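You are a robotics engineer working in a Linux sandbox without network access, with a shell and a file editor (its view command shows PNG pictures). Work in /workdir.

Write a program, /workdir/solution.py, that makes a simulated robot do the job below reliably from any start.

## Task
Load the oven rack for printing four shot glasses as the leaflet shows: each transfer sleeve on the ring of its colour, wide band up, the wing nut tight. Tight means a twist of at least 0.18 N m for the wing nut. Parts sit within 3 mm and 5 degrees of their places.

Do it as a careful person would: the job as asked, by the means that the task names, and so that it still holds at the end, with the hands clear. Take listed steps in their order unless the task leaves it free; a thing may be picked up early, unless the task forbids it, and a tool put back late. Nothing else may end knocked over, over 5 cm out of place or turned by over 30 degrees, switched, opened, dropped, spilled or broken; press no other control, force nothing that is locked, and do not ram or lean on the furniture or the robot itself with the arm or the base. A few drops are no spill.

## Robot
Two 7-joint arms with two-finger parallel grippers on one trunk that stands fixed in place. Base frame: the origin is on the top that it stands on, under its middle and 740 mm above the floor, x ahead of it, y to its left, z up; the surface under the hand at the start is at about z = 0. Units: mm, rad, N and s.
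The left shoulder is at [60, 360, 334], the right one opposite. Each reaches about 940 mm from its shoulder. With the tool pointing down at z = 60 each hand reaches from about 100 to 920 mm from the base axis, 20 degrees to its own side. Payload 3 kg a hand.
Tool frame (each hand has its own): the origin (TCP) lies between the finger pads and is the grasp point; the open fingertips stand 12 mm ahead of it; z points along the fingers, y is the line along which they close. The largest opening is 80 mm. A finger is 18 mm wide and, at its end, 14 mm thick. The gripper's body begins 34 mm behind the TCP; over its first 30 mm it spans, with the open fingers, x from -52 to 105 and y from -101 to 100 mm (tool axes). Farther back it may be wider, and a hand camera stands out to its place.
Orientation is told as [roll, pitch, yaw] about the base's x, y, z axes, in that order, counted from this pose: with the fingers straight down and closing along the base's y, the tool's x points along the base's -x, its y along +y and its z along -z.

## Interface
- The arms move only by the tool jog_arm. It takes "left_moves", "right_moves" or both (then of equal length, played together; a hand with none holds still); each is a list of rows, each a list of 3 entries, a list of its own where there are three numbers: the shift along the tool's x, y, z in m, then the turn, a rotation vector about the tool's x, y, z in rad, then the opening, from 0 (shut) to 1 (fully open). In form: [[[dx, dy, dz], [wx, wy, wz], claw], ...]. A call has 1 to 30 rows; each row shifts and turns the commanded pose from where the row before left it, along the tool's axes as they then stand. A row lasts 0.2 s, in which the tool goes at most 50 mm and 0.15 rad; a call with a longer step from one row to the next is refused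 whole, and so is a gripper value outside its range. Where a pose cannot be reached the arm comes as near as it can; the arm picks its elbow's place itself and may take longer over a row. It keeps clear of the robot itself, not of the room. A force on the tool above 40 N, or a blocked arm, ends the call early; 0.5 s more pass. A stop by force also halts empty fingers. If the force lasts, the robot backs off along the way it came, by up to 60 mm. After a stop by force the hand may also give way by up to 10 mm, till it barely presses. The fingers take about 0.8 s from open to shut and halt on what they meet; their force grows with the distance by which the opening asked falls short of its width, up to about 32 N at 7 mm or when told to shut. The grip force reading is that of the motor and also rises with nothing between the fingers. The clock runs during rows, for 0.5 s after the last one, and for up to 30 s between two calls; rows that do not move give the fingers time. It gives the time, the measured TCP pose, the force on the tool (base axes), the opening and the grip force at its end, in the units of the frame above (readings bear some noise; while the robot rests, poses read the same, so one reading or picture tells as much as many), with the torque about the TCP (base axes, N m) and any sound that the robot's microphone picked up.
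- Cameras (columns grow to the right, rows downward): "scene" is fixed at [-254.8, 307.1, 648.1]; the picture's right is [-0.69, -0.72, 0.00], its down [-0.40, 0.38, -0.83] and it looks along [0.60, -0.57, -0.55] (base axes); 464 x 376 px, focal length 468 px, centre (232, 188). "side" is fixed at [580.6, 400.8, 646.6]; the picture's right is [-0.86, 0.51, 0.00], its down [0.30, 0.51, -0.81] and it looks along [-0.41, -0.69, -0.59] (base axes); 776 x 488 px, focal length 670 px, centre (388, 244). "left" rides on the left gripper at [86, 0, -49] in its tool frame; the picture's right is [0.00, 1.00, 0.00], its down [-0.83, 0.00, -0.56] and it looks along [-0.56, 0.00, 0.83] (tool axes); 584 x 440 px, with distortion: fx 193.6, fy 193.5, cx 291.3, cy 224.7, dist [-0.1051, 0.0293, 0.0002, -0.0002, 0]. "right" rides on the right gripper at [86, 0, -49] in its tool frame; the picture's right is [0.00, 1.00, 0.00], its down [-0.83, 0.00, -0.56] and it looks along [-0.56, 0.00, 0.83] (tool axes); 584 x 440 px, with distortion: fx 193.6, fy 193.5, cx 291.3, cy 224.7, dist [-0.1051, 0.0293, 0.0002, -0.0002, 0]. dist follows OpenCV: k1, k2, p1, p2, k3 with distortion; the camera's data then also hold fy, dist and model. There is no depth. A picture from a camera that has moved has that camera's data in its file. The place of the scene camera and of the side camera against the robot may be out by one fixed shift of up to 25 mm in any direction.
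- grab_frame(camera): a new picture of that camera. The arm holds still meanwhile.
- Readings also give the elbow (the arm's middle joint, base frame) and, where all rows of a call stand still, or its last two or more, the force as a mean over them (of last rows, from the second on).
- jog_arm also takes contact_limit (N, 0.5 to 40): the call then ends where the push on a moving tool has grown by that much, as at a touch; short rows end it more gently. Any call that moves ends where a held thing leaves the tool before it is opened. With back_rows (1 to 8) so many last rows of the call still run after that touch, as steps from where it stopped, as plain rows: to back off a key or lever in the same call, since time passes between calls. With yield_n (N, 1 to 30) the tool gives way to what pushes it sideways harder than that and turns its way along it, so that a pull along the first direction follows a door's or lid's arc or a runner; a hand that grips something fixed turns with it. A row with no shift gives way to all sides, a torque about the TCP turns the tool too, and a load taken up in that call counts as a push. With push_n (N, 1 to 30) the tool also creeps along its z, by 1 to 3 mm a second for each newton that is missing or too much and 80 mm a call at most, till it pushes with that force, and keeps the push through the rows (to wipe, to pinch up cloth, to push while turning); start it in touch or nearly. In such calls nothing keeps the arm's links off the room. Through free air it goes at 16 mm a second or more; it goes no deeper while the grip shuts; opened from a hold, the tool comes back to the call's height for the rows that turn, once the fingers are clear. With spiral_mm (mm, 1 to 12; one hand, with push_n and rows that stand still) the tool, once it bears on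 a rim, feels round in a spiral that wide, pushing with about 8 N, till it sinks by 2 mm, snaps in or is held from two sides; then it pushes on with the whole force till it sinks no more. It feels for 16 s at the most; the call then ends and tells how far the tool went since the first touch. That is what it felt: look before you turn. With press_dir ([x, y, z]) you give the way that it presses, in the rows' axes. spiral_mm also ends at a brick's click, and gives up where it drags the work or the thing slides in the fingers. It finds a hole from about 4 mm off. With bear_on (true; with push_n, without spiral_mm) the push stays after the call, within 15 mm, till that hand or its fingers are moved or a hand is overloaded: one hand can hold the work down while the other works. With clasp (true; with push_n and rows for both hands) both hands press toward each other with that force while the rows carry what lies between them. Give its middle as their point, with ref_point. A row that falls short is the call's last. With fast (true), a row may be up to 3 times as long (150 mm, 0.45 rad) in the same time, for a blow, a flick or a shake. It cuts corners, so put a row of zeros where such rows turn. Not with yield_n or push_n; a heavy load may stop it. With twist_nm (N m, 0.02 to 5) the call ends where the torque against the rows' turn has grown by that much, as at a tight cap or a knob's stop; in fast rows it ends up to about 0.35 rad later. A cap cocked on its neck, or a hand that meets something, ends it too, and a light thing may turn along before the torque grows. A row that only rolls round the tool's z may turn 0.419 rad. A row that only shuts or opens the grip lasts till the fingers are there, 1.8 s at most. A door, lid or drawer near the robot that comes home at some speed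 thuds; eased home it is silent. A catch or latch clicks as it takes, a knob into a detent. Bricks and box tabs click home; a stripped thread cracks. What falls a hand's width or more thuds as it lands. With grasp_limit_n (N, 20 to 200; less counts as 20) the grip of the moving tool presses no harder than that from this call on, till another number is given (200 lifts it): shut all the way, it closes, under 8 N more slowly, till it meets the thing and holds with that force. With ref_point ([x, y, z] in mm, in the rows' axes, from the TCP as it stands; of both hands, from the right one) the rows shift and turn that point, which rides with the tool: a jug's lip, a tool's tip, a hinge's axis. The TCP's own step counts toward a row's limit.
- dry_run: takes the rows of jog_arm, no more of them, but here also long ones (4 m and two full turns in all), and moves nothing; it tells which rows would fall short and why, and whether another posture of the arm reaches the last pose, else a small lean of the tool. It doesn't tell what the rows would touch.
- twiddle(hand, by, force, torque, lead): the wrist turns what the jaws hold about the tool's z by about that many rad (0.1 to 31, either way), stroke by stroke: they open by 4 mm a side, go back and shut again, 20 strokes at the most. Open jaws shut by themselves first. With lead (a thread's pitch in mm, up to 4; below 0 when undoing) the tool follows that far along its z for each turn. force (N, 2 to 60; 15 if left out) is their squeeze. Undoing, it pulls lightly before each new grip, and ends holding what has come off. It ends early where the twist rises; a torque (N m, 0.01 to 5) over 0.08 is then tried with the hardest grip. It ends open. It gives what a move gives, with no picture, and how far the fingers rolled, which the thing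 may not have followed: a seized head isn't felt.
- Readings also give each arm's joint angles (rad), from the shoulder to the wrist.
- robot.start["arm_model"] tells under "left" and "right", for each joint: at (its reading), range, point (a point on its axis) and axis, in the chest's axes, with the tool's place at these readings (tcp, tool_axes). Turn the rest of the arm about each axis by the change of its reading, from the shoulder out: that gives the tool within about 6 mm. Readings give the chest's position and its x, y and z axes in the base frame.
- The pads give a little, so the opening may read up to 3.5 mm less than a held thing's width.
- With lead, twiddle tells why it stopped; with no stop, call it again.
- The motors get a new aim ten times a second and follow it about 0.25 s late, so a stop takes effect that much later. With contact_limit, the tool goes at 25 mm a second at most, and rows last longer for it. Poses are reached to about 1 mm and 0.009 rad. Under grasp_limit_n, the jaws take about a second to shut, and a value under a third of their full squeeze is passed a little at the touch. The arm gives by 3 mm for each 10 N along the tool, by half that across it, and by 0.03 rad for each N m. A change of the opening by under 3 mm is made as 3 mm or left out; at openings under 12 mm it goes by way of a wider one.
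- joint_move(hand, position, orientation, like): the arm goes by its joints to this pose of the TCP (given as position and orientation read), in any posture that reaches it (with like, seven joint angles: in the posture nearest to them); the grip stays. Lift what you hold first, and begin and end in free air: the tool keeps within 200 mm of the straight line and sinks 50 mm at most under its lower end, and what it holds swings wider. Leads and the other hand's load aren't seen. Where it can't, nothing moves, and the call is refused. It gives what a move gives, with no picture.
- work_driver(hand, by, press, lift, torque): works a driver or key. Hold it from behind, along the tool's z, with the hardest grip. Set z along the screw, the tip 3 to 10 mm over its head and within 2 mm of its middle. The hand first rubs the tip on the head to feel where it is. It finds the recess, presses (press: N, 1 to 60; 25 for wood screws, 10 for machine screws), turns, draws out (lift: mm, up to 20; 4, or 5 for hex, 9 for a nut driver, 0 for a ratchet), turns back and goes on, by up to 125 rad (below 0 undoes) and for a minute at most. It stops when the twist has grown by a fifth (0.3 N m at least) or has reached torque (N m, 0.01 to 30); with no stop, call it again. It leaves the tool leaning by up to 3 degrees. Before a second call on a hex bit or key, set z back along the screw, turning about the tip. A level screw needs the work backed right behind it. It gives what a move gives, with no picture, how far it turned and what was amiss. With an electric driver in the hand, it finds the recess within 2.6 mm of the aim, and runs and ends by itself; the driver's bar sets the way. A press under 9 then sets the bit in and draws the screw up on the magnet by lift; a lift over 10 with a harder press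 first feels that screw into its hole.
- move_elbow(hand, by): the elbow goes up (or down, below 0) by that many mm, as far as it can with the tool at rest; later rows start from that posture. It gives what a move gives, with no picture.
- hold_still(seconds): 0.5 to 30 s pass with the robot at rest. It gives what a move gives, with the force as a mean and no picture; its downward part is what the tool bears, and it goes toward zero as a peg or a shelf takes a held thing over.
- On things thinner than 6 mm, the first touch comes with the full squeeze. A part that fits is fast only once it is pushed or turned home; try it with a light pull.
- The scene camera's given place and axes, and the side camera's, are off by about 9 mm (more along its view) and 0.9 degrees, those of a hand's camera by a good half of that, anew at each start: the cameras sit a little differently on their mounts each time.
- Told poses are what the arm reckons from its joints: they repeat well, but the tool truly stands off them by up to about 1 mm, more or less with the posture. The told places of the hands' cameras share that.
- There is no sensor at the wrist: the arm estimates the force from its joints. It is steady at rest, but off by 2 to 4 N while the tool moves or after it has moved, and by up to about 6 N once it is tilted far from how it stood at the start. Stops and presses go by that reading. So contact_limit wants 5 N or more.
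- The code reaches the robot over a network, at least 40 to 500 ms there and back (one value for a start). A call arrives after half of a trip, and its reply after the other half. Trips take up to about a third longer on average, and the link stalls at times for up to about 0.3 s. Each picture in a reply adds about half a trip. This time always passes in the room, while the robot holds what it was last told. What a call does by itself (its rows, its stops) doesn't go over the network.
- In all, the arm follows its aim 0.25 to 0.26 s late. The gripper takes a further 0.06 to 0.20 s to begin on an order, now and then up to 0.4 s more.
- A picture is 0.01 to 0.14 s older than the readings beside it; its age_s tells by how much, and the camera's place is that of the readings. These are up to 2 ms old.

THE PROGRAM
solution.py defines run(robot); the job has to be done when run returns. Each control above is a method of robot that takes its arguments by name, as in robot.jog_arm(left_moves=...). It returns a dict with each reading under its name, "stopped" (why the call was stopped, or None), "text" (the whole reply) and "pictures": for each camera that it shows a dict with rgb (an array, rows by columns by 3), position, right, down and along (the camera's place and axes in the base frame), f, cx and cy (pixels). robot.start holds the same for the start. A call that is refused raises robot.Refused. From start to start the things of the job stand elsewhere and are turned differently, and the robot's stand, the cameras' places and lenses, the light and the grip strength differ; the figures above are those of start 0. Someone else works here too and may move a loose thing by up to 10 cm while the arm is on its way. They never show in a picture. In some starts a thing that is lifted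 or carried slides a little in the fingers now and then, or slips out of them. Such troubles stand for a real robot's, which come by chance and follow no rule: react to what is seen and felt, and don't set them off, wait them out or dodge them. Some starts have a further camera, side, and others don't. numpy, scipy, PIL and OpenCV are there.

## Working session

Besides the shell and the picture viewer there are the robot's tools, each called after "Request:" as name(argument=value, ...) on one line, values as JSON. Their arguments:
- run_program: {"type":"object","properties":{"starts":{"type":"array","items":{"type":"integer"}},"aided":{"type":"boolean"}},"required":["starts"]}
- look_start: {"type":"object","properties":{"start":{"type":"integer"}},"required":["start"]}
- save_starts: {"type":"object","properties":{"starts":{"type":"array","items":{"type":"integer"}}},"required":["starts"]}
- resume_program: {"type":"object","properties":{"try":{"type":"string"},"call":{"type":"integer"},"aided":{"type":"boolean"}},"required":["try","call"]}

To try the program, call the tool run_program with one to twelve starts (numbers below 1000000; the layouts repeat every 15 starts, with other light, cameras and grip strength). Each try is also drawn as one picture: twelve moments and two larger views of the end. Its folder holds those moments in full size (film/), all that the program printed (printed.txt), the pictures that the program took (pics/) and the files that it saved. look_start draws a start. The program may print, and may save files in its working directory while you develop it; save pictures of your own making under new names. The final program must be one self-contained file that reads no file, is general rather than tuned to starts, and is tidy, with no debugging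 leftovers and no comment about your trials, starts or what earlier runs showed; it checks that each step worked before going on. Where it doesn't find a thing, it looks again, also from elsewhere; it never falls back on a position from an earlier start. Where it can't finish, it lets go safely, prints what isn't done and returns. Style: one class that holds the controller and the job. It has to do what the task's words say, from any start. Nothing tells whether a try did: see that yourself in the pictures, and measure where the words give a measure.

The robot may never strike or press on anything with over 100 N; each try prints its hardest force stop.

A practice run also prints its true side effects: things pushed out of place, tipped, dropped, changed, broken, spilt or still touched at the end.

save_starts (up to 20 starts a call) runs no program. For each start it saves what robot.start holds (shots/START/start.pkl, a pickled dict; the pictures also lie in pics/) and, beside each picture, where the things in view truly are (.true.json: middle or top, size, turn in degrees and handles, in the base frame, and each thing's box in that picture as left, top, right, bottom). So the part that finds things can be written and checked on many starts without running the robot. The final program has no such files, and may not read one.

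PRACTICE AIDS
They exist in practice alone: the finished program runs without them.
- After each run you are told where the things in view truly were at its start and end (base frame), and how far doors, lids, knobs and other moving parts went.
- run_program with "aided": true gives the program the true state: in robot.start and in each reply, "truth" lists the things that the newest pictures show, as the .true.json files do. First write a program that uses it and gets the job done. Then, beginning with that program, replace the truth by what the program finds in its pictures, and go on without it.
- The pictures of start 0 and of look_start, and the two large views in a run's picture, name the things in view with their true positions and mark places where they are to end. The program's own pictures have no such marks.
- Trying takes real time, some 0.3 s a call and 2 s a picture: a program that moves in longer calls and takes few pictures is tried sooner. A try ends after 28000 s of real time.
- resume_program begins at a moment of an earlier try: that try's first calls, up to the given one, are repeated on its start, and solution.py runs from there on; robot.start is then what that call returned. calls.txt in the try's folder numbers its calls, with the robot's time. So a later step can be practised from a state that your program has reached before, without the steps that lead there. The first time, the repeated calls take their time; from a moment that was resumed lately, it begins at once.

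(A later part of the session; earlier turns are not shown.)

```bash
cd /workdir && cat src/a_head.py src/b_math.py
```

```text
"""Loads the oven rack: glasses, transfer sleeves, wraps, hold-down cross, wing nut.

Lengths are in mm, angles in rad, places in the base frame.
"""
from copy import copy
from itertools import product
from types import SimpleNamespace

import cv2
import numpy as np
from scipy.spatial import cKDTree
from scipy.spatial.transform import Rotation

# The right arm. The left one is its mirror image in y, at the same joint angles.
SIDE = {'right': 1., 'left': -1.}
OTHER = {'right': 'left', 'left': 'right'}
SHOULDER = np.array([60., -360., 334.])
UPPER_ARM = np.array([82.5, 0., 316.])
FOREARM = np.array([-82.5, 0., 384.])
WRIST_TO_TCP = np.array([-88., 0., 207.])
JOINT_LOW = np.array([-2.862, -1.728, -2.862, .105, -2.862, -.46, -3.648])
JOINT_HIGH = np.array([2.862, 1.728, 2.862, 3.037, 2.862, 3.124, 2.077])
PARKED = np.array([0., -.6, 0., 2., 0., 2.2, 0.])
AWAY = np.array([.15, -.7, 0., 1.5, 0., 2., 0.])
DOWN = np.diag([-1., 1., -1.])
UP = np.array([0., 0., 1.])

# Each link as runs of balls in its own frame: first ball, last ball (x, y, z, radius), count.
LINKS = [np.vstack([np.linspace(*run) for run in link]) for link in (
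    [((0, 0, -320, 72), (0, 0, -215, 58), 4), ((-80, 0, -300, 75), (-30, 0, -260, 62), 2)],
    [((0, 0, -190, 56), (0, 0, -110, 56), 3), ((0, -20, -75, 56), (0, -72, 0, 57), 4),
     ((0, -40, 0, 56), (0, 0, 0, 56), 2)],
    [((0, 0, 190, 56), (0, 0, 110, 56), 3), ((0, 20, 75, 56), (0, 72, 0, 57), 4)],
    [((0, 0, 235, 56), (82.5, 56, 316, 56), 4)],
    [((0, -56, 0, 56), (0, -10, 0, 56), 2), ((-30, -35, 30, 56), (-82.5, 0, 120, 56), 4)],
    [((0, 0, -240, 56), (0, 20, -195, 50), 2), ((0, 55, -160, 40), (0, 88, -60, 36), 4),
     ((0, 80, 0, 50), (0, 55, 0, 50), 2)],
    [((0, 0, 0, 50), (-88, 0, 0, 50), 4), ((-88, 0, -52, 46), (-88, 0, 25, 46), 3)],
    [((0, 0, -130, 46), (0, -60, -122, 25), 2), ((0, -72, -85, 31), (0, 75, -85, 31), 6),
     ((0, -77, -60, 25), (0, 77, -60, 25), 7), ((-37, 0, -62, 19), (-30, 0, -75, 24), 2),
     ((50, 0, -80, 10), (88, 0, -60, 20), 2)])]
PALM = np.vstack([np.linspace((x, -92, -42, 8.5), (x, 92, -42, 8.5), 13) for x in (-10, 10)]
                 + [np.linspace((-47, -12, -48, 6), (-47, 12, -48, 6), 3)])
FINGER = np.array([(-4, 7, 6, 7), (4, 7, 6, 7), (0, 8, -5, 9), (0, 14, -17, 10), (0, 17, -29, 10)], float)
MAST = np.vstack([np.linspace((0, 0, 90, 40), (-150, 0, 790, 45), 14), [(0, 0, 30, 60), (55, 0, 105, 40), (-145, 0, 920, 90)]])
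# The hand and the arm's stand with the margins by which the robot keeps them apart.
HAND_ZONE = np.vstack([np.linspace((0, -75, -51, 49), (0, 75, -51, 49), 7), np.linspace((0, -47, -6, 39), (0, 47, -6, 39), 3)])
STAND_ZONE = np.vstack([np.linspace((73, -360, 70, 70), (73, -360, 110, 70), 3),
                        np.linspace((60, -360, 180, 51), (60, -360, 334, 51), 6)])
PADS = np.array([0., 0., 5.])
EYE = np.array([86., 0., -49.])
YAWS = np.arange(48) * np.pi / 24
NO_BALLS = np.zeros((0, 4))

# The rack in its own frame.
PLATE, PLATE_HALF, RING_RADIUS, PEG_TOP, ROD_TOP = 8., 85., 36.8, 38., 118.
PEGS = {'blue': (43., 43.), 'green': (43., -43.), 'orange': (-43., 43.), 'pink': (-43., -43.)}
ROD_HOLD, RACK_PLAY = 106., 40.
NUT_SEAT, SNUG, TIGHT, ASKEW = 104., .2, .34, .044

# Seeing: the part of the picture above the gripper's body, the searched area, and chroma by colour.
FRAME = np.array([584., 408.])
AREA, CELL = (-20., 700., -760., 80.), 1.5
TINTS = {'blue': (-.48, .48), 'green': (-.67, -.25), 'orange': (.58, -.42), 'pink': (.72, .38), 'brass': (.25, -.8)}

# The widths, in pixels, of the rounds of a search for an outline.
SEARCH = (6, 4, 2.5, 1.5, 1.5)

# Heights on a sleeve: its wide band, and its picture, which the wrap covers.
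BAND, MOTIF = (64., 68.), (30., 40., 50., 58.)

# Places of the hand camera (x, y, z) with the hand's yaw and pitch in degrees; those for the rack count from it.
HIGH_STATIONS = [(330, -430, 450, 0, 5), (270, -340, 450, 0, 8), (330, -250, 450, 0, 5), (290, -110, 450, 0, 10),
                 (240, -160, 420, 50, 34), (290, -290, 420, 0, 34), (390, -370, 420, 0, 32), (280, -450, 420, -35, 34)]
RACK_STATIONS = [(30, -40, 260, -45, 40), (90, 0, 250, 0, 52), (10, 0, 230, 0, 30), (30, 50, 260, 55, 40)]
SPARE_STATIONS = [(230, -480, 300, 0, 34), (390, -480, 300, 0, 34), (420, -340, 300, 0, 34), (400, -200, 300, 0, 34),
                  (230, -170, 300, 45, 34)]
END_STATIONS = [(150, 210), (190, 310), (-150, 210), (-190, 310)]
# The wrist keeps ahead of this x. Posts stand in for what lies beyond the searched area or has not been looked at yet.
BEHIND = -110.
BEYOND = np.array([(230, 250, 170, 100), (450, 250, 170, 100), (720, 200, 130, 290), (720, 400, 130, 290)], float)
UNSEEN = np.array([(x, y, 50, 110 if x < 600 else 290) for x in range(180, 720, 90) for y in range(-640, 100, 90)], float)


def sort(height, radius, hold, opening, width, entry, seat, **more):
    """A sort of part. hold: the pads' height on it; entry, release, seat: heights of its foot on the rack."""
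    usual = dict(aside=0., squeeze=0., release=seat, fold=len(YAWS), soft=False)
    return SimpleNamespace(height=height, radius=radius, hold=hold, opening=opening, width=width,
                           entry=entry, seat=seat, **{**usual, **more})


SORTS = {
    'glass': sort(80., 19., 70., 54., 37.3, PEG_TOP, PLATE),
    'sleeve': sort(74., 20.5, 66., 56., 41., 88., PLATE, squeeze=39.5, soft=True),
    'wrap': sort(64., 26., 58., 18., 6.3, 88., PLATE, aside=24., release=46., soft=True),
    'cross': sort(16., 13., 16., 40., 25., ROD_TOP, 88., fold=4),
    'nut': sort(22., 9., 13., 34., 17., ROD_TOP, 111., fold=2)}

# Holds, the best first. On a standing part: the tool's pitch against it, in degrees. On a part that lies on its side:
# the pads' share of its height, and that pitch. There a wrap is taken across, not by its wall.
PITCHES = (34, 42, 26, 50, 15, 58, 0, 66, 76, 86, -10, -20)
LYING_HOLDS = ((.8, 68), (.8, 78), (.8, -50), (.8, -56), (.8, 88), (.65, -48), (.6, 80),
               (.5, 105), (.5, -75), (.2, 105), (.2, -90), (.2, 124), (.2, -105))
# Ways to turn a tipped nut: whether the hand faces against its lean, and the tool's pitch at taking and at setting down.
RIGHTINGS = ((1, -10, 58), (1, -20, 50), (0, 32, -36), (1, 8, 66), (1, 15, 15), (0, 15, 15), (1, 34, 34), (0, 34, 34))
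ACROSS = dict(aside=0., opening=68., width=36., squeeze=36.)


class Unfinished(Exception):
    """The job cannot go on."""


def turn(axis, angle):
    """Rotation matrices about the x (0), y (1) or z (2) axis."""
    angle = np.asarray(angle, float)
    i, j = (axis + 1) % 3, (axis + 2) % 3
    matrix = np.zeros(angle.shape + (3, 3))
    matrix[..., axis, axis] = 1
    matrix[..., i, i] = matrix[..., j, j] = np.cos(angle)
    matrix[..., j, i] = np.sin(angle)
    matrix[..., i, j] = -np.sin(angle)
    return matrix


def attitude(yaw, pitch):
    """Tool axes that close level; a positive pitch brings the hand camera over the TCP."""
    return turn(2, yaw) @ turn(1, pitch) @ DOWN


def apply(matrix, vector):
    return (matrix @ np.asarray(vector, float)[..., None])[..., 0]


def inverse(matrix):
    return np.swapaxes(matrix, -1, -2)


def fold(angle, period=2 * np.pi):
    return (angle + period / 2) % period - period / 2


def length(vector):
    return np.linalg.norm(vector, axis=-1)


def link_frames(q):
    """Axes and origin of the right arm's stand, six links and tool."""
    axes = [np.broadcast_to(np.eye(3), q.shape[:-1] + (3, 3))]
    for joint in range(7):
        axes.append(axes[-1] @ turn(2 - joint % 2, q[..., joint]))
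    shoulder = np.broadcast_to(SHOULDER, q.shape[:-1] + (3,))
    elbow = shoulder + apply(axes[3], UPPER_ARM)
    wrist = elbow + apply(axes[4], FOREARM)
    tcp = wrist + apply(axes[6], WRIST_TO_TCP)
    return list(zip(axes, [shoulder] * 4 + [elbow, wrist, wrist, tcp]))


def tool_pose(hand, q):
    mirror = np.diag([1, SIDE[hand], 1])
    axes, tcp = link_frames(q)[7]
    return tcp @ mirror, mirror @ axes @ mirror


def slack_of(q):
    return np.minimum(q - JOINT_LOW, JOINT_HIGH - q).min(-1)


def joint_angles(hand, tcp, axes, q7, wrist_branch, shoulder_branch):
    """Closed-form inverse kinematics; also the distance to the nearest joint limit (-1: no solution)."""
    mirror = np.diag([1, SIDE[hand], 1])
    axes6 = mirror @ axes @ mirror @ turn(2, -q7)
    span = tcp @ mirror - apply(axes6, WRIST_TO_TCP) - SHOULDER
    upper, fore = length(UPPER_ARM), length(FOREARM)
    bend = ((span ** 2).sum(-1) - upper ** 2 - fore ** 2) / (2 * upper * fore)
    q4 = np.arccos(np.clip(bend, -1, 1)) + np.arccos(UPPER_ARM[2] / upper) + np.arccos(FOREARM[2] / fore)
    span4, span6 = apply(turn(1, -q4), UPPER_ARM) + FOREARM, apply(inverse(axes6), span)
    tip = span4[..., 2] / np.hypot(span6[..., 0], span6[..., 2])
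    q6 = np.arctan2(-span6[..., 0], span6[..., 2]) + wrist_branch * np.arccos(np.clip(tip, -1, 1))
    q6 = fold(q6 - 1.3) + 1.3
    span5 = apply(turn(1, q6), span6)
    q5 = fold(np.arctan2(span4[..., 1], span4[..., 0]) - np.arctan2(span5[..., 1], span5[..., 0]))
    axes3 = axes6 @ turn(1, -q6) @ turn(2, -q5) @ turn(1, -q4)
    q1 = np.arctan2(shoulder_branch * axes3[..., 1, 2], shoulder_branch * axes3[..., 0, 2])
    q2 = shoulder_branch * np.arccos(np.clip(axes3[..., 2, 2], -1, 1))
    q3 = np.arctan2(shoulder_branch * axes3[..., 2, 1], -shoulder_branch * axes3[..., 2, 0])
    q = np.stack(np.broadcast_arrays(q1, q2, q3, q4, q5, q6, q7), -1)
    return q, np.where((abs(bend) < 1) & (abs(tip) < 1), slack_of(q), -1)


def glide(hand, q, shift):
    """The postures after a straight shift of the tool, which the robot makes with the least motion of its joints.

    Also their distance on the way to the nearest joint limit or singular posture, where the elbow may swing anywhere
    (-1: out of reach).
    """
    (axes, start), slack = link_frames(q)[7], np.inf
    for share in (.15, .35, .55, .75, .9, 1, 1):
        frames = link_frames(q)
        spin, tcp = axes @ inverse(frames[7][0]), frames[7][1]
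        pivots = np.stack([link[..., 2 - joint % 2] for joint, (link, _) in enumerate(frames[1:])], -2)
        rates = np.concatenate([np.cross(pivots, np.stack([tcp - origin for _, origin in frames[1:]], -2)) / 300, pivots], -1)
        miss = np.concatenate([(start + share * shift * (1, SIDE[hand], 1) - tcp) / 300,
                               (spin - inverse(spin))[..., [2, 0, 1], [1, 2, 0]] / 2], -1)
        square = inverse(rates) @ rates + 1e-3 * np.eye(6)
        q = q + (rates @ np.linalg.solve(square, miss[..., None]))[..., 0]
        firmness = 3 * np.sqrt(np.linalg.eigvalsh(square)[..., 0]) - .24
        slack = np.minimum(slack, np.minimum(slack_of(q), np.maximum(firmness, .03)))
    return q, np.where(length(miss) < .01, slack, -1)


def placed(balls, axes, origin):
    centres = balls[..., :3] @ inverse(axes) + origin[..., None, :]
    return np.concatenate([centres, np.broadcast_to(balls[..., 3:], centres.shape[:-1] + (1,))], -1)


def arm_balls(hand, q):
    return [placed(balls, *frame) * [1, SIDE[hand], 1, 1] for balls, frame in zip(LINKS, link_frames(q))]


def hand_balls(hand, opening):
    finger = FINGER + [0, opening / 2, 0, 0]
    return np.vstack([LINKS[7] * [1, SIDE[hand], 1, 1], PALM, finger, finger * [1, -1, 1, 1]])


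def ball_gap(first, second):
    """The least distance between two sets of balls."""
    a, b = first[..., :3], second[..., :3]
    square = (a * a).sum(-1)[..., :, None] + (b * b).sum(-1)[..., None, :] - 2 * a @ inverse(b)
    return (np.sqrt(np.maximum(square, 0)) - first[..., :, None, 3] - second[..., None, :, 3]).min((-1, -2))


def post_gap(balls, posts):
    """The least distance between balls and upright posts (x, y, radius, top)."""
    balls, posts = balls.astype(np.float32), posts.astype(np.float32)
    beside = np.hypot(balls[..., None, 0] - posts[:, 0], balls[..., None, 1] - posts[:, 1]) - posts[:, 2]
    above = balls[..., None, 2] - posts[:, 3]
    gap = np.hypot(np.maximum(beside, 0), np.maximum(above, 0)) + np.minimum(np.maximum(beside, above), 0)
    return (gap.min(-1, initial=1e3) - balls[..., 3]).min(-1)


def heading(yaw):
    return np.stack([np.cos(yaw), np.sin(yaw), np.zeros_like(yaw)], -1)


def part_balls(name):
    """A part as balls in its own frame, which has its origin at the foot."""
    if name == 'cross':
        return np.array([(0, 0, 6, 14)] + [(*heading(arm * np.pi / 2)[:2] * reach, 1, 9)
                                           for arm in range(4) for reach in (22, 36, 50, 64)])
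    if name == 'nut':
        return np.array([(-14, 0, 14, 8), (0, 0, 9, 10), (14, 0, 14, 8)], float)
    height, radius = SORTS[name].height, SORTS[name].radius
    return np.linspace((0, 0, .6 * radius, radius), (0, 0, height - radius, radius), 4)


def balls_of(part):
    return placed(part_balls(part.name), part.axes, part.foot)


def thing(name, foot, yaw=0., lean=0., colour=False, seat=None):
    """A part or the rack. lean: a quarter turn if it lies on its side; seat: the ring or rod that it sits on."""
    return SimpleNamespace(name=name, foot=np.array(foot, float), yaw=yaw, lean=lean, axes=turn(2, yaw) @ turn(1, lean),
                           colour=colour, seat=seat)


def lying(name, middle, yaw, colour=False):
    """A round part on its side on the table, with its top toward the yaw."""
    sort = SORTS[name]
    return thing(name, np.array([*middle[:2], sort.radius]) - heading(yaw) * sort.height / 2, yaw, np.pi / 2, colour)


def end_for_end(part):
    """A round part in the same place, the other way round."""
    other = copy(part)
    put(other, 2 * middle_of(part) - part.foot, part.axes @ turn(0, np.pi))
    return other


def middle_of(part):
    return part.foot + part.axes[:, 2] * SORTS[part.name].height / 2


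def clear_height(part):
    """The height of its foot at which a part has left its place, or its peg or rod."""
    return SORTS[part.name].entry + 8 if part.seat else part.foot[2] + 25


def holds(part):
    """The ways to hold a part, the best first: how it is gripped, at which pitch, and by which wall."""
    sort = SORTS[part.name]
    grips = [(sort, pitch) for pitch in PITCHES]
    if part.lean:
        grips = [(SimpleNamespace(**{**vars(sort), **(ACROSS if sort.aside else {}), 'hold': share * sort.height}), pitch)
                 for share, pitch in LYING_HOLDS]
    return [SimpleNamespace(sort=grip, pitch=np.radians(pitch), side=side, rank=rank)
            for rank, (grip, pitch) in enumerate(grips) for side in ((1, -1) if grip.aside else (0,))]


def put(item, foot, axes):
    item.foot, item.axes, item.yaw = foot, axes, np.arctan2(-axes[0, 1], axes[1, 1])
```

```bash
cd /workdir && cat src/b_see.py; cat dev/hook.py; cat dev/st.py; cat tmp/t60.py; cat tmp/exp_via.py
```

```text
def project(view, points):
    """The pixels of points; those behind the camera land far outside the picture."""
    local = (points - view.eye) @ view.axes
    depth = np.maximum(local[..., 2], .01)
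    x, y = local[..., 0] / depth, local[..., 1] / depth
    k1, k2, p1, p2, k3 = view.dist
    square = np.minimum(x * x + y * y, 4.5)
    gain = 1 + square * (k1 + square * (k2 + square * k3)) + 2 * (p1 * y.clip(-3, 3) + p2 * x.clip(-3, 3))
    flat = np.stack([x * gain + p2 * square, y * gain + p1 * square], -1)
    return (flat * view.focal + view.centre).clip(-9e3, 9e3)


def sample(image, pixels):
    """The image's values at pixels; zero outside it."""
    grid = pixels.reshape(-1, pixels.shape[-2], 2).astype(np.float32)
    return cv2.remap(image, grid, None, cv2.INTER_LINEAR).reshape(pixels.shape[:-1] + image.shape[2:])


def shadowed(eye, points, balls):
    """Which points lie behind one of the balls."""
    rays, centres = points - eye, balls[:, :3] - eye
    far = length(rays)[..., None]
    along = np.minimum(rays / far @ centres.T, far)
    return (((centres ** 2).sum(1) - along * (2 * rays / far @ centres.T - along) < balls[:, 3] ** 2) & (along > 0)).any(-1)


def chroma(rgb):
    shade = np.log(rgb + 8)
    return shade[..., [0, 2]] - shade[..., 1:2]


def likeness(tint, name):
    """How near chroma values come to a named colour: 0 to 1."""
    own = np.array(TINTS[name], np.float32)
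    along = tint @ own / length(own)
    aside = tint[..., 0] * own[1] / length(own) - tint[..., 1] * own[0] / length(own)
    return np.clip(along / length(own) / .4 - .5, 0, 1) * np.exp(-(aside / (.28 * np.maximum(along, .05))) ** 2 / 2)


def edge_field(rgb, floor):
    """Edge strength (0 to 1) with the doubled angle of its normal, as two channels."""
    shade = np.log(rgb + 20)
    dx, dy = (cv2.Sobel(shade, cv2.CV_32F, axis, 1 - axis, scale=1 / 8) for axis in (0, 1))
    tensor = cv2.GaussianBlur(np.dstack([(dx * dx - dy * dy).sum(2), 2 * (dx * dy).sum(2), (dx * dx + dy * dy).sum(2)]),
                              (0, 0), .8)
    return tensor[..., :2] / (tensor[..., 2:] + floor ** 2)


def circle(radius, z, centre=(0, 0), count=48):
    return heading(np.arange(count) * 2 * np.pi / count) * radius + (*centre, z)


def slab(corners, normal):
    return np.vstack([np.add(corners, normal), np.subtract(corners, normal)]).astype(float)


def shape(solids, rims=(), bore=None):
    """solids: convex point sets; rims: closed lines on top; bore: the upper and lower rim of a tube."""
    return SimpleNamespace(solids=solids, rims=list(rims), bore=bore)


def tube(inner, outer, height):
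    return shape([np.vstack([circle(outer, 0), circle(outer, height)])], [circle(outer, height)],
                 (circle(inner, height), circle(inner, 0)))


BAR = [(x * reach, y * half, 1.5) for reach, half in ((66, 9), (69.5, 7.5), (71, 4)) for x in (-1, 1) for y in (-1, 1)]
WING = [(x, 0, z) for x, z in ((8, 1), (14.8, 5.9), (17.6, 8.7), (19.7, 12.4), (20.7, 16.2), (20.2, 19.5), (18.5, 21.6),
                              (15.9, 22), (12.9, 20.7), (10, 17.9), (7.9, 14.3), (6.9, 10.4))]
BRASS = np.vstack([circle(6.6, 12, count=12), [(side * x, 0, z) for side in (-1, 1) for x, z in
                                               ((11, 8), (11, 15), (14, 10), (14, 18), (17, 12), (17, 19), (18.5, 16))]])
ROUND = ('glass', 'sleeve', 'wrap')
SHAPES = {
    'glass': shape([np.vstack([circle(19, 0), circle(19, 78), circle(17.5, 80)])], [circle(18.5, 79.4)]),
    'sleeve': tube(19.9, 20.4, 74),
    'wrap': tube(22, 26, 64),
    'cross': shape([slab(BAR, (0, 0, 1.5)), slab(BAR, (0, 0, 1.5))[:, [1, 0, 2]], np.vstack([circle(13, 0), circle(13, 16)])],
                   [circle(13, 16), circle(5, 16)]),
    'nut': shape([np.vstack([circle(9, 0), circle(9, 12.2)]), slab(WING, (0, 1.8, 0)), slab(WING, (0, 1.8, 0)) * (-1, 1, 1)],
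                 [circle(9, 12.2), circle(4.3, 12.2)]),
    'rack': shape([], [circle(RING_RADIUS, PLATE, peg) for peg in PEGS.values()])}


def outline(name, eye, spacing):
    """Points along the edges of a shape that show from an eye, and their tangents, in the shape's frame."""
    form = SHAPES[name]
    if name in ROUND and eye[2] < 0:
        mirror, top = np.array([1, 1, -1]), SORTS[name].height * UP
        points, tangents = outline(name, top + eye * mirror, spacing)
        return top + points * mirror, tangents * mirror
    gaze = np.linalg.svd([eye - (0, 0, 20)])[2]

    def flat(points):
        local = (points - eye) @ gaze.T
        return local[:, 1:] / abs(local[:, :1])

    def along(corners):
        closed = np.vstack([corners, corners[:1]])
        run = np.r_[0, np.cumsum(length(np.diff(flat(closed), axis=0)))]
        at = np.linspace(0, run[-1], max(int(run[-1] / spacing), 8), endpoint=False)
        before, after = (np.stack([np.interp((at + step) % run[-1], run, line) for line in closed.T], 1)
                         for step in (-spacing / 3, spacing / 3))
        return np.hstack([(before + after) / 2, after - before])

    def depth(points, corners):
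        """How far inside the corners' outline the points appear."""
        hull = cv2.convexHull(flat(corners).astype(np.float32))[:, 0].astype(float)
        sides = np.roll(hull, -1, 0) - hull
        inward = sides[:, ::-1] * (-1, 1) / (length(sides)[:, None] + 1e-12)
        return (flat(points[:, :3]) @ inward.T - (hull * inward).sum(1)).min(1)

    edges = []
    for solid in form.solids:
        edge = along(solid[cv2.convexHull(flat(solid).astype(np.float32), returnPoints=False)[:, 0]])
        for other in form.solids:
            edge = edge[(depth(edge, other) < -spacing / 4) | (other is solid)]
        edges.append(edge)
    for rim in form.rims if eye[2] > form.rims[0][0, 2] else ():
        edge = along(rim)
        edges.append(edge[depth(edge, form.solids[0]) > spacing] if len(form.solids) == 1 else edge)
    if form.bore and eye[2] > form.bore[0][0, 2]:
        top, foot = map(along, form.bore)
        edges += [top[depth(top, form.solids[0]) > spacing], foot[depth(foot, form.bore[0]) > spacing]]
    edges = np.vstack(edges)
    return edges[:, :3], edges[:, 3:] / length(edges[:, 3:])[:, None]


def edge_offsets(view, points, tangents, reach):
    """Searches across an outline for edges: their pixels, the normals and the edges' strengths (0 to 1)."""
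    pixels = project(view, points)
    ahead = project(view, points + .1 * tangents) - pixels
    ahead /= length(ahead)[:, None] + 1e-9
    normals = ahead[:, ::-1] * (1, -1)
    steps = np.arange(-reach - 1.5, reach + 1.6, .5)
    across = pixels[:, None] + steps[:, None] * normals[:, None]
    profile = np.mean([sample(view.rgb, across + side * ahead[:, None]) for side in (-1.2, 0, 1.2)], 0)
    slope = length((profile[:, 3:] - profile[:, :-3]) / (profile.mean(1, keepdims=True) + 20)) / 1.5
    steps = (steps[3:] + steps[:-3])[1:-1] / 2
    left, middle, right = slope[:, :-2], slope[:, 1:-1], slope[:, 2:]
    merit = np.sqrt(middle) * np.exp(-(steps / reach) ** 2) * (middle >= np.maximum(left, right))
    best = np.arange(len(points)), merit.argmax(1)
    left, middle, right = left[best], middle[best], right[best]
    offset = steps[best[1]] + np.clip((left - right) / (left - 2 * middle + right - 1e-9) / 4, -.25, .25)
    strength = (merit[best] > 0) * middle ** 4 / (middle ** 4 + (1.3 * view.floor) ** 4)
    return pixels + offset[:, None] * normals, normals, strength


def in_sight(view, points, blockers=NO_BALLS):
    inside = (abs(project(view, points) - FRAME / 2) < FRAME / 2 - 4).all(-1)
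    return inside & ~shadowed(view.eye, points, np.vstack([view.robot, view.load, blockers]))


def remount(view, mount):
    """The view from where the camera truly sits: shifted (mm) and turned (0.01 rad) off its told place."""
    eye, axes = view.told
    return SimpleNamespace(**{**vars(view), 'eye': eye + axes @ mount[:3],
                              'axes': axes @ Rotation.from_rotvec(mount[3:] / 100).as_matrix()})


def match(sights, spread, reaches):
    """Fits outlines to the edges in pictures; gives the parameters and the share of the outlines that is borne out.

    sights: (shape, blockers, stage), where stage(parameters) gives a view and the shape's foot and axes.
    spread: how far from zero each parameter is expected. reaches: the search width of each round, in pixels.
    """
    params, steps = np.zeros(len(spread)), np.eye(len(spread)) * .01

    def misses(at, stage, points, pixels, normals):
        view, foot, axes = stage(at)
        return ((project(view, foot + points @ axes.T) - pixels) * normals).sum(1)

    for reach in reaches:
        miss, slope, strength = [np.zeros(0)], [np.zeros((0, len(spread)))], [np.zeros(0)]
        for name, blockers, stage in sights:
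            view, foot, axes = stage(params)
            points, tangents = outline(name, (view.eye - foot) @ axes, .01)
            seen = in_sight(view, foot + points @ axes.T, blockers)
            if seen.sum() > 5:
                *edges, weight = edge_offsets(view, foot + points[seen] @ axes.T, tangents[seen] @ axes.T, reach)
                miss.append(misses(params, stage, points[seen], *edges))
                slope.append(np.stack([misses(params + step, stage, points[seen], *edges) - miss[-1]
                                       for step in steps], 1) / .01)
                strength.append(weight)
        miss, slope, strength = map(np.concatenate, (miss, slope, strength))
        prior, change = .5 / np.square(spread), np.zeros(len(spread))
        for scale in np.geomspace(reach, reach / 4, 6):
            weighted = slope.T * strength / (1 + ((miss + slope @ change) / scale) ** 2) ** 2
            change = -np.linalg.solve(weighted @ slope + np.diag(prior), weighted @ miss + prior * params)
        params = params + change
    return params, (strength * np.exp(-(miss + slope @ change) ** 2 / .8)).sum() / (len(miss) + 15)


def table_points(z, step=1):
    grid = np.mgrid[AREA[0]:AREA[1]:CELL * step, AREA[2]:AREA[3]:CELL * step]
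    return np.stack([*grid, np.full(grid.shape[1:], z)], -1)


def from_above(view, z):
    """The picture laid on the level plane at a height, and how much it counts at each cell."""
    rgb = sample(view.rgb, project(view, table_points(z)))
    coarse = table_points(z, 4) + (1.5 * CELL, 1.5 * CELL, 0)
    weight = in_sight(view, coarse) * (300 / length(coarse - view.eye)).clip(0, 1.4) ** 2
    return rgb, cv2.resize(cv2.erode(weight.astype(np.float32), None), rgb.shape[1::-1])


def blend(layers):
    """The weighted mean of (layer, weight) pairs."""
    return sum(layer * weight[..., None] for layer, weight in layers) / (sum(weight for _, weight in layers) + .05)[..., None]


def edges_from_above(views, z):
    return blend([(edge_field(rgb, .6 * view.floor), weight) for view in views for rgb, weight in [from_above(view, z)]])


def outline_score(field, item):
    """How well the edges seen from above bear out a thing, when that is shifted from the origin to each cell."""
    points, tangents = (at @ item.axes.T for at in outline(item.name, (UP * 1e3 + 1e-3 - item.foot) @ item.axes, 5e-4))
    kernel, angle = np.zeros((101, 101, 2), np.float32), 2 * np.arctan2(tangents[:, 1], tangents[:, 0])
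    cells = np.rint((points + item.foot)[:, :2] / CELL + 50).astype(int)
    np.add.at(kernel, tuple(cells.T), -heading(angle)[:, :2] / len(angle))
    return sum(cv2.filter2D(field[..., k], -1, kernel[..., k]) for k in (0, 1))


def disc(inner, outer):
    reach = int(outer / CELL) + 1
    away = np.hypot(*np.mgrid[-reach:reach + 1, -reach:reach + 1]) * CELL
    kernel = ((away >= inner) & (away < outer)).astype(np.float32)
    return kernel / kernel.sum()


def peaks(score, count, apart):
    """The places (x, y, 0) and cells of the highest scores that lie apart."""
    score, places = score.copy(), table_points(0)
    for _ in range(count):
        cell = np.unravel_index(score.argmax(), score.shape)
        yield places[cell], cell
        score[length(places - places[cell]) < apart] = -9


def stereo(view, others):
    """The points of one picture whose depth the other pictures agree on."""
    across, down = np.mgrid[-1.6:1.6:.0065, -1.1:1.1:.0065]
    rays = np.stack([across, down, np.ones_like(down)], -1)
    lens = np.linalg.inv([[0, .0065, -1.6], [.0065, 0, -1.1], [0, 0, 1]])

    def detail(source):
        points = source.eye + 150 * rays @ source.axes.T
        shade = sample(np.log(source.rgb.mean(2) + 20), project(source, points))
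        seen = cv2.resize(in_sight(source, points[::4, ::4]).astype(np.float32), shade.shape[::-1])
        shade -= cv2.GaussianBlur(shade, (0, 0), 2)
        power = cv2.blur(shade * shade, (7, 7)) + (.25 * source.floor) ** 2
        return np.dstack([shade / np.sqrt(power), cv2.erode(seen, np.ones((7, 7)))]).astype(np.float32)

    own, layers = detail(view), [detail(other) for other in others]
    depths, scores = 1 / np.arange(1 / 800, 1 / 130, 3.5e-5), []
    for depth in depths:
        total = 0
        for other, layer in zip(others, layers):
            onto = other.axes.T @ (view.axes + np.outer(view.eye - other.eye, UP) / depth)
            layer = cv2.warpPerspective(layer, lens @ onto @ np.linalg.inv(lens), own.shape[1::-1],
                                        flags=cv2.INTER_LINEAR | cv2.WARP_INVERSE_MAP)
            total = total + np.dstack([layer[..., 0] * own[..., 0] * layer[..., 1], layer[..., 1]])
        scores.append(cv2.blur(total[..., 0] / np.maximum(total[..., 1], 2), (7, 7))[::2, ::2])
    scores = np.array(scores)
    best = scores.argmax(0)
    rival = np.where(abs(np.arange(len(depths))[:, None, None] - best) > 3, scores, 0).max(0)
    sure = (scores.max(0) > np.maximum(.5, rival + .18)) & (own[::2, ::2, 1] > .99)
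    return view.eye + (rays[::2, ::2][sure] * depths[best[sure], None]) @ view.axes.T


# ---------- development hook ----------
import pickle, time, builtins, traceback, copy as _copy
np.set_printoptions(precision=2, suppress=True, linewidth=240)
_T = open('trace.txt', 'w')
def say(*a): builtins.print(*a, file=_T, flush=True)
def _brief(o):
    if isinstance(o, SimpleNamespace):
        if hasattr(o, 'rgb'): return 'view'
        if hasattr(o, 'name'): return '<%s%s %s y%.0f%s%s%s>' % (o.name, ':' + o.colour if getattr(o, 'colour', 0) else '', o.foot, np.degrees(o.yaw), ' tilt%.1f' % np.degrees(np.arccos(min(o.axes[2, 2], 1))) if o.axes[2, 2] < .99999 else '', ' q%.2f' % o.quality if hasattr(o, 'quality') else '', ' @' + o.seat if o.seat else '')
        return '{' + ' '.join('%s=%s' % (k, _brief(v)) for k, v in vars(o).items() if k not in ('q',)) + '}'
    if isinstance(o, (list, tuple)): return '[' + ' '.join(map(_brief, o)) + ']' if len(o) < 6 else '[%d]' % len(o)
    if isinstance(o, np.ndarray): return str(o) if o.size < 10 and o.ndim < 2 else 'arr%s' % (o.shape,)
    if isinstance(o, (float, np.floating)): return '%.2f' % o
    return str(o)
class Rec:
    def __init__(s, r): s.r = r; s.Refused = r.Refused; s.start = r.start; s.n = 0; s.log = []; s.last = 'right'; s.seen = {}; s.truth = []; s.sounds = []
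    def __getattr__(s, name):
        def f(**k):
            try: o = getattr(s.r, name)(**k)
            except s.r.Refused as e:
                say('      REFUSED', name, k.get('position'), str(e)[:160]); raise
            s.n += 1
            if name == 'grab_frame':
                c = s.ctl; s.truth = o.get('truth') or []
                s.log.append(dict(n=s.n, picture=o['pictures'][k['camera']], now={a: b for a, b in c.now.items() if a != 'pictures'}, truth=s.truth, stack=list(STACK),
                                  state=_copy.deepcopy({a: b for a, b in vars(c).items() if a not in ('robot', 'now')})))
                say('      #%d pic [%d]' % (s.n, len(s.log) - 1))
                for t in [t for t in s.truth if 'yaw' in t and 'tilt' in t]:
                    old = s.seen.setdefault(t['name'], [])
                    if not any(length(np.subtract(t['centre'], p[0])) < 1.8 and abs(t['tilt'] - p[1]) < 2 for p in old):
                        if len(s.log) > 8: say('        TRUTH', t['name'], t['centre'], 'yaw', t['yaw'], 'tilt', t['tilt'], t['foot_top_z'])
                        old.append((t['centre'], t['tilt']))
            else:
                if name == 'dry_run': say('      dry', o.get('text')); return o
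                h = k.get('hand') or ('left' if 'left_moves' in k else 'right' if 'right_moves' in k else s.last); s.last = h
                ex = {a: b for a, b in k.items() if a not in ('left_moves', 'right_moves', 'hand', 'position', 'orientation', 'like')}
                more = {a: b for a, b in o.items() if not a.startswith(('left', 'right', 'chest', 'stop')) and a not in ('t', 'stopped', 'text', 'pictures', 'truth')}
                say('      #%d %s %s t%.0f' % (s.n, name[:5], h[0], o['t']), o[h + '_position'], np.degrees(o[h + '_orientation']).round().astype(int).tolist(), 'F', o[h + '_force'], 'Tz', o[h + '_wrist_torque'][2], 'w', o[h + '_width'], o[h + '_finger_force'],
                    *(['q', np.round(o[h + '_joint angles'], 1).tolist()] if 'like' in k else []), ex or '', ('STOP ' + str(o['stopped'])[:150]) if o['stopped'] else '', more or '')
            return o
        return f
STACK = []
def _wrap(name, fn):
    def g(self, *a, **k):
        if name in LOUD: say('%s> %s %s' % (' ' * len(STACK), name, ' '.join(map(_brief, a))))
        STACK.append(name); t = time.time()
        try: r = fn(self, *a, **k)
        finally: STACK.pop()
        if not (name == 'refit' and ('survey' in STACK or 'unchanged' in STACK)): say('%s< %s %s = %s%s' % (' ' * len(STACK), name, '' if name in LOUD else ' '.join(map(_brief, a)), _brief(r), ' (%.0fs)' % (time.time() - t) if time.time() - t > 3 else ''))
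        return r
    return g
MUTE = set('in_place open_seats topness walls reading other_arm load roll pose joints jog line grip on_rack posts room_gap arm_ease postures strokes travel_ease route swing travel look blockers off_rack missing seats move_rack goal run has_slid carry_to hangs held_pose'.split())
LOUD = set('right_nut plan_next plan_clearing withdraw survey transfer fetch insert deliver tighten shift_rack relay set_down inspect'.split())
for _n, _f in list(vars(RackLoader).items()):
    if callable(_f) and not _n.startswith('_') and _n not in MUTE: setattr(RackLoader, _n, _wrap(_n, _f))
RESUME = None
def run(robot):
    rec = Rec(robot); x = rec.ctl = RackLoader(rec); t = time.time()
    try:
        if RESUME:
            import base64; vars(x).update(pickle.loads(base64.b64decode(RESUME[0]))); rec.n = RESUME[1]; exec(RESUME[2], dict(globals(), x=x, rec=rec))
        else: x.run()
    except Exception: say(traceback.format_exc()); raise
    finally:
        say('END real %.0f s, robot %.0f s, %d calls, %d pics' % (time.time() - t, x.now['t'], rec.n, len(rec.log)))
        pickle.dump(rec.log, open('log.pkl', 'wb')); pickle.dump({a: b for a, b in vars(x).items() if a not in ('robot', 'now')}, open('state.pkl', 'wb'))
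import sys,pickle,time; sys.path.insert(0,'/workdir/dev')
import build; exec(build.source())
np.set_printoptions(precision=2,suppress=True,linewidth=220)
def log(run): return pickle.load(open('/workdir/runs/%s/log.pkl'%run,'rb'))
def at(run,k=None,L=None):
    x=RackLoader.__new__(RackLoader); L=L or log(run)
    e=L[-1 if k is None else k]; vars(x).update(pickle.load(open('/workdir/runs/%s/state.pkl'%run,'rb')) if k is None else e['state']); x.now=e['now']
    return x
def view_of(x,e):
    x.now=e['now']; x.robot=SimpleNamespace(grab_frame=lambda camera:{'pictures':{camera:e['picture']}}); return x.look()
def drawmap(x,out,s=1.1):
    im=np.full((int(800*s),int(860*s),3),255,np.uint8); P=lambda p:(int((80-p[1])*s),int((760-p[0])*s))
    for p in sorted(x.posts(),key=lambda p:p[3]):
        c=cv2.applyColorMap(np.uint8([[min(p[3],255)]]),cv2.COLORMAP_JET)[0,0]; cv2.circle(im,P(p),int(p[2]*s),tuple(map(int,c)),-1)
    for v in range(0,800,100): cv2.putText(im,str(v),P((v,75)),0,.4,(0,0,0)); cv2.putText(im,str(-v),P((-20,-v)),0,.4,(0,0,0))
    cv2.line(im,P((0,x.wall)),P((760,x.wall)),(0,0,0)); 
    for p in x.parts: cv2.putText(im,p.name,P(p.foot),0,.4,(0,0,0))
    cv2.imwrite(out,im)
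_at=at
def at(run,k=None,L=None):
    x=_at(run,k,L)
    for p in x.parts+[x.rack]:
        if p is not None and not hasattr(p,'lean'): p.lean=0.
    return x
import sys,glob; sys.path.insert(0,'/workdir/dev')
from st import *
L=log('042_start126'); ims=[]
for k,e in enumerate(L):
    if 358<=e['n']<=405:
        x=at('042_start126',k,L)
        s=''
        if x.held:
            f,a=x.held_pose(); s='held %s yaw %.1f tilt %.1f'%(f,np.degrees(np.arctan2(a[1,0],a[0,0])),np.degrees(np.arccos(min(1,a[2,2]))))
        print(k,e['n'],e['stack'][-2:],s)
        if e['n'] in (361,365,371,378,389,397): ims.append(cv2.resize(e['picture']['rgb'][140:420,130:450,::-1],None,fx=1.4,fy=1.4,interpolation=cv2.INTER_CUBIC)); print('^')
while len(ims)<6: ims.append(ims[-1]*0)
cv2.imwrite('/workdir/tmp/v.png',np.vstack([np.hstack(ims[:3]),np.hstack(ims[3:6])]))
a=x.reading('joint angles'); c=np.array([-1.38,-0.84,0.69,2.92,0.03,1.22,-0.46])
def go(q):
    t=x.now['t']; q0=x.reading('joint angles'); ok=x.swing(q)
    say('GO ok',ok,'dt %.1f'%(x.now['t']-t),'expected %.1f'%(1.04+1.4*abs(q-q0).max()),'off',x.reading('joint angles')-q,'q',x.reading('joint angles')); say(x.now['text'][-300:].replace('\n',' | ')) if not ok else 0
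    return ok
for f in (.3,.5,.7,.85,1):
    say('F',f); ok=go(a+(c-a)*f)
    if ok:
        for g in np.arange(f-.2,0,-.2): x.swing(a+(c-a)*g)
    x.swing(a)
```

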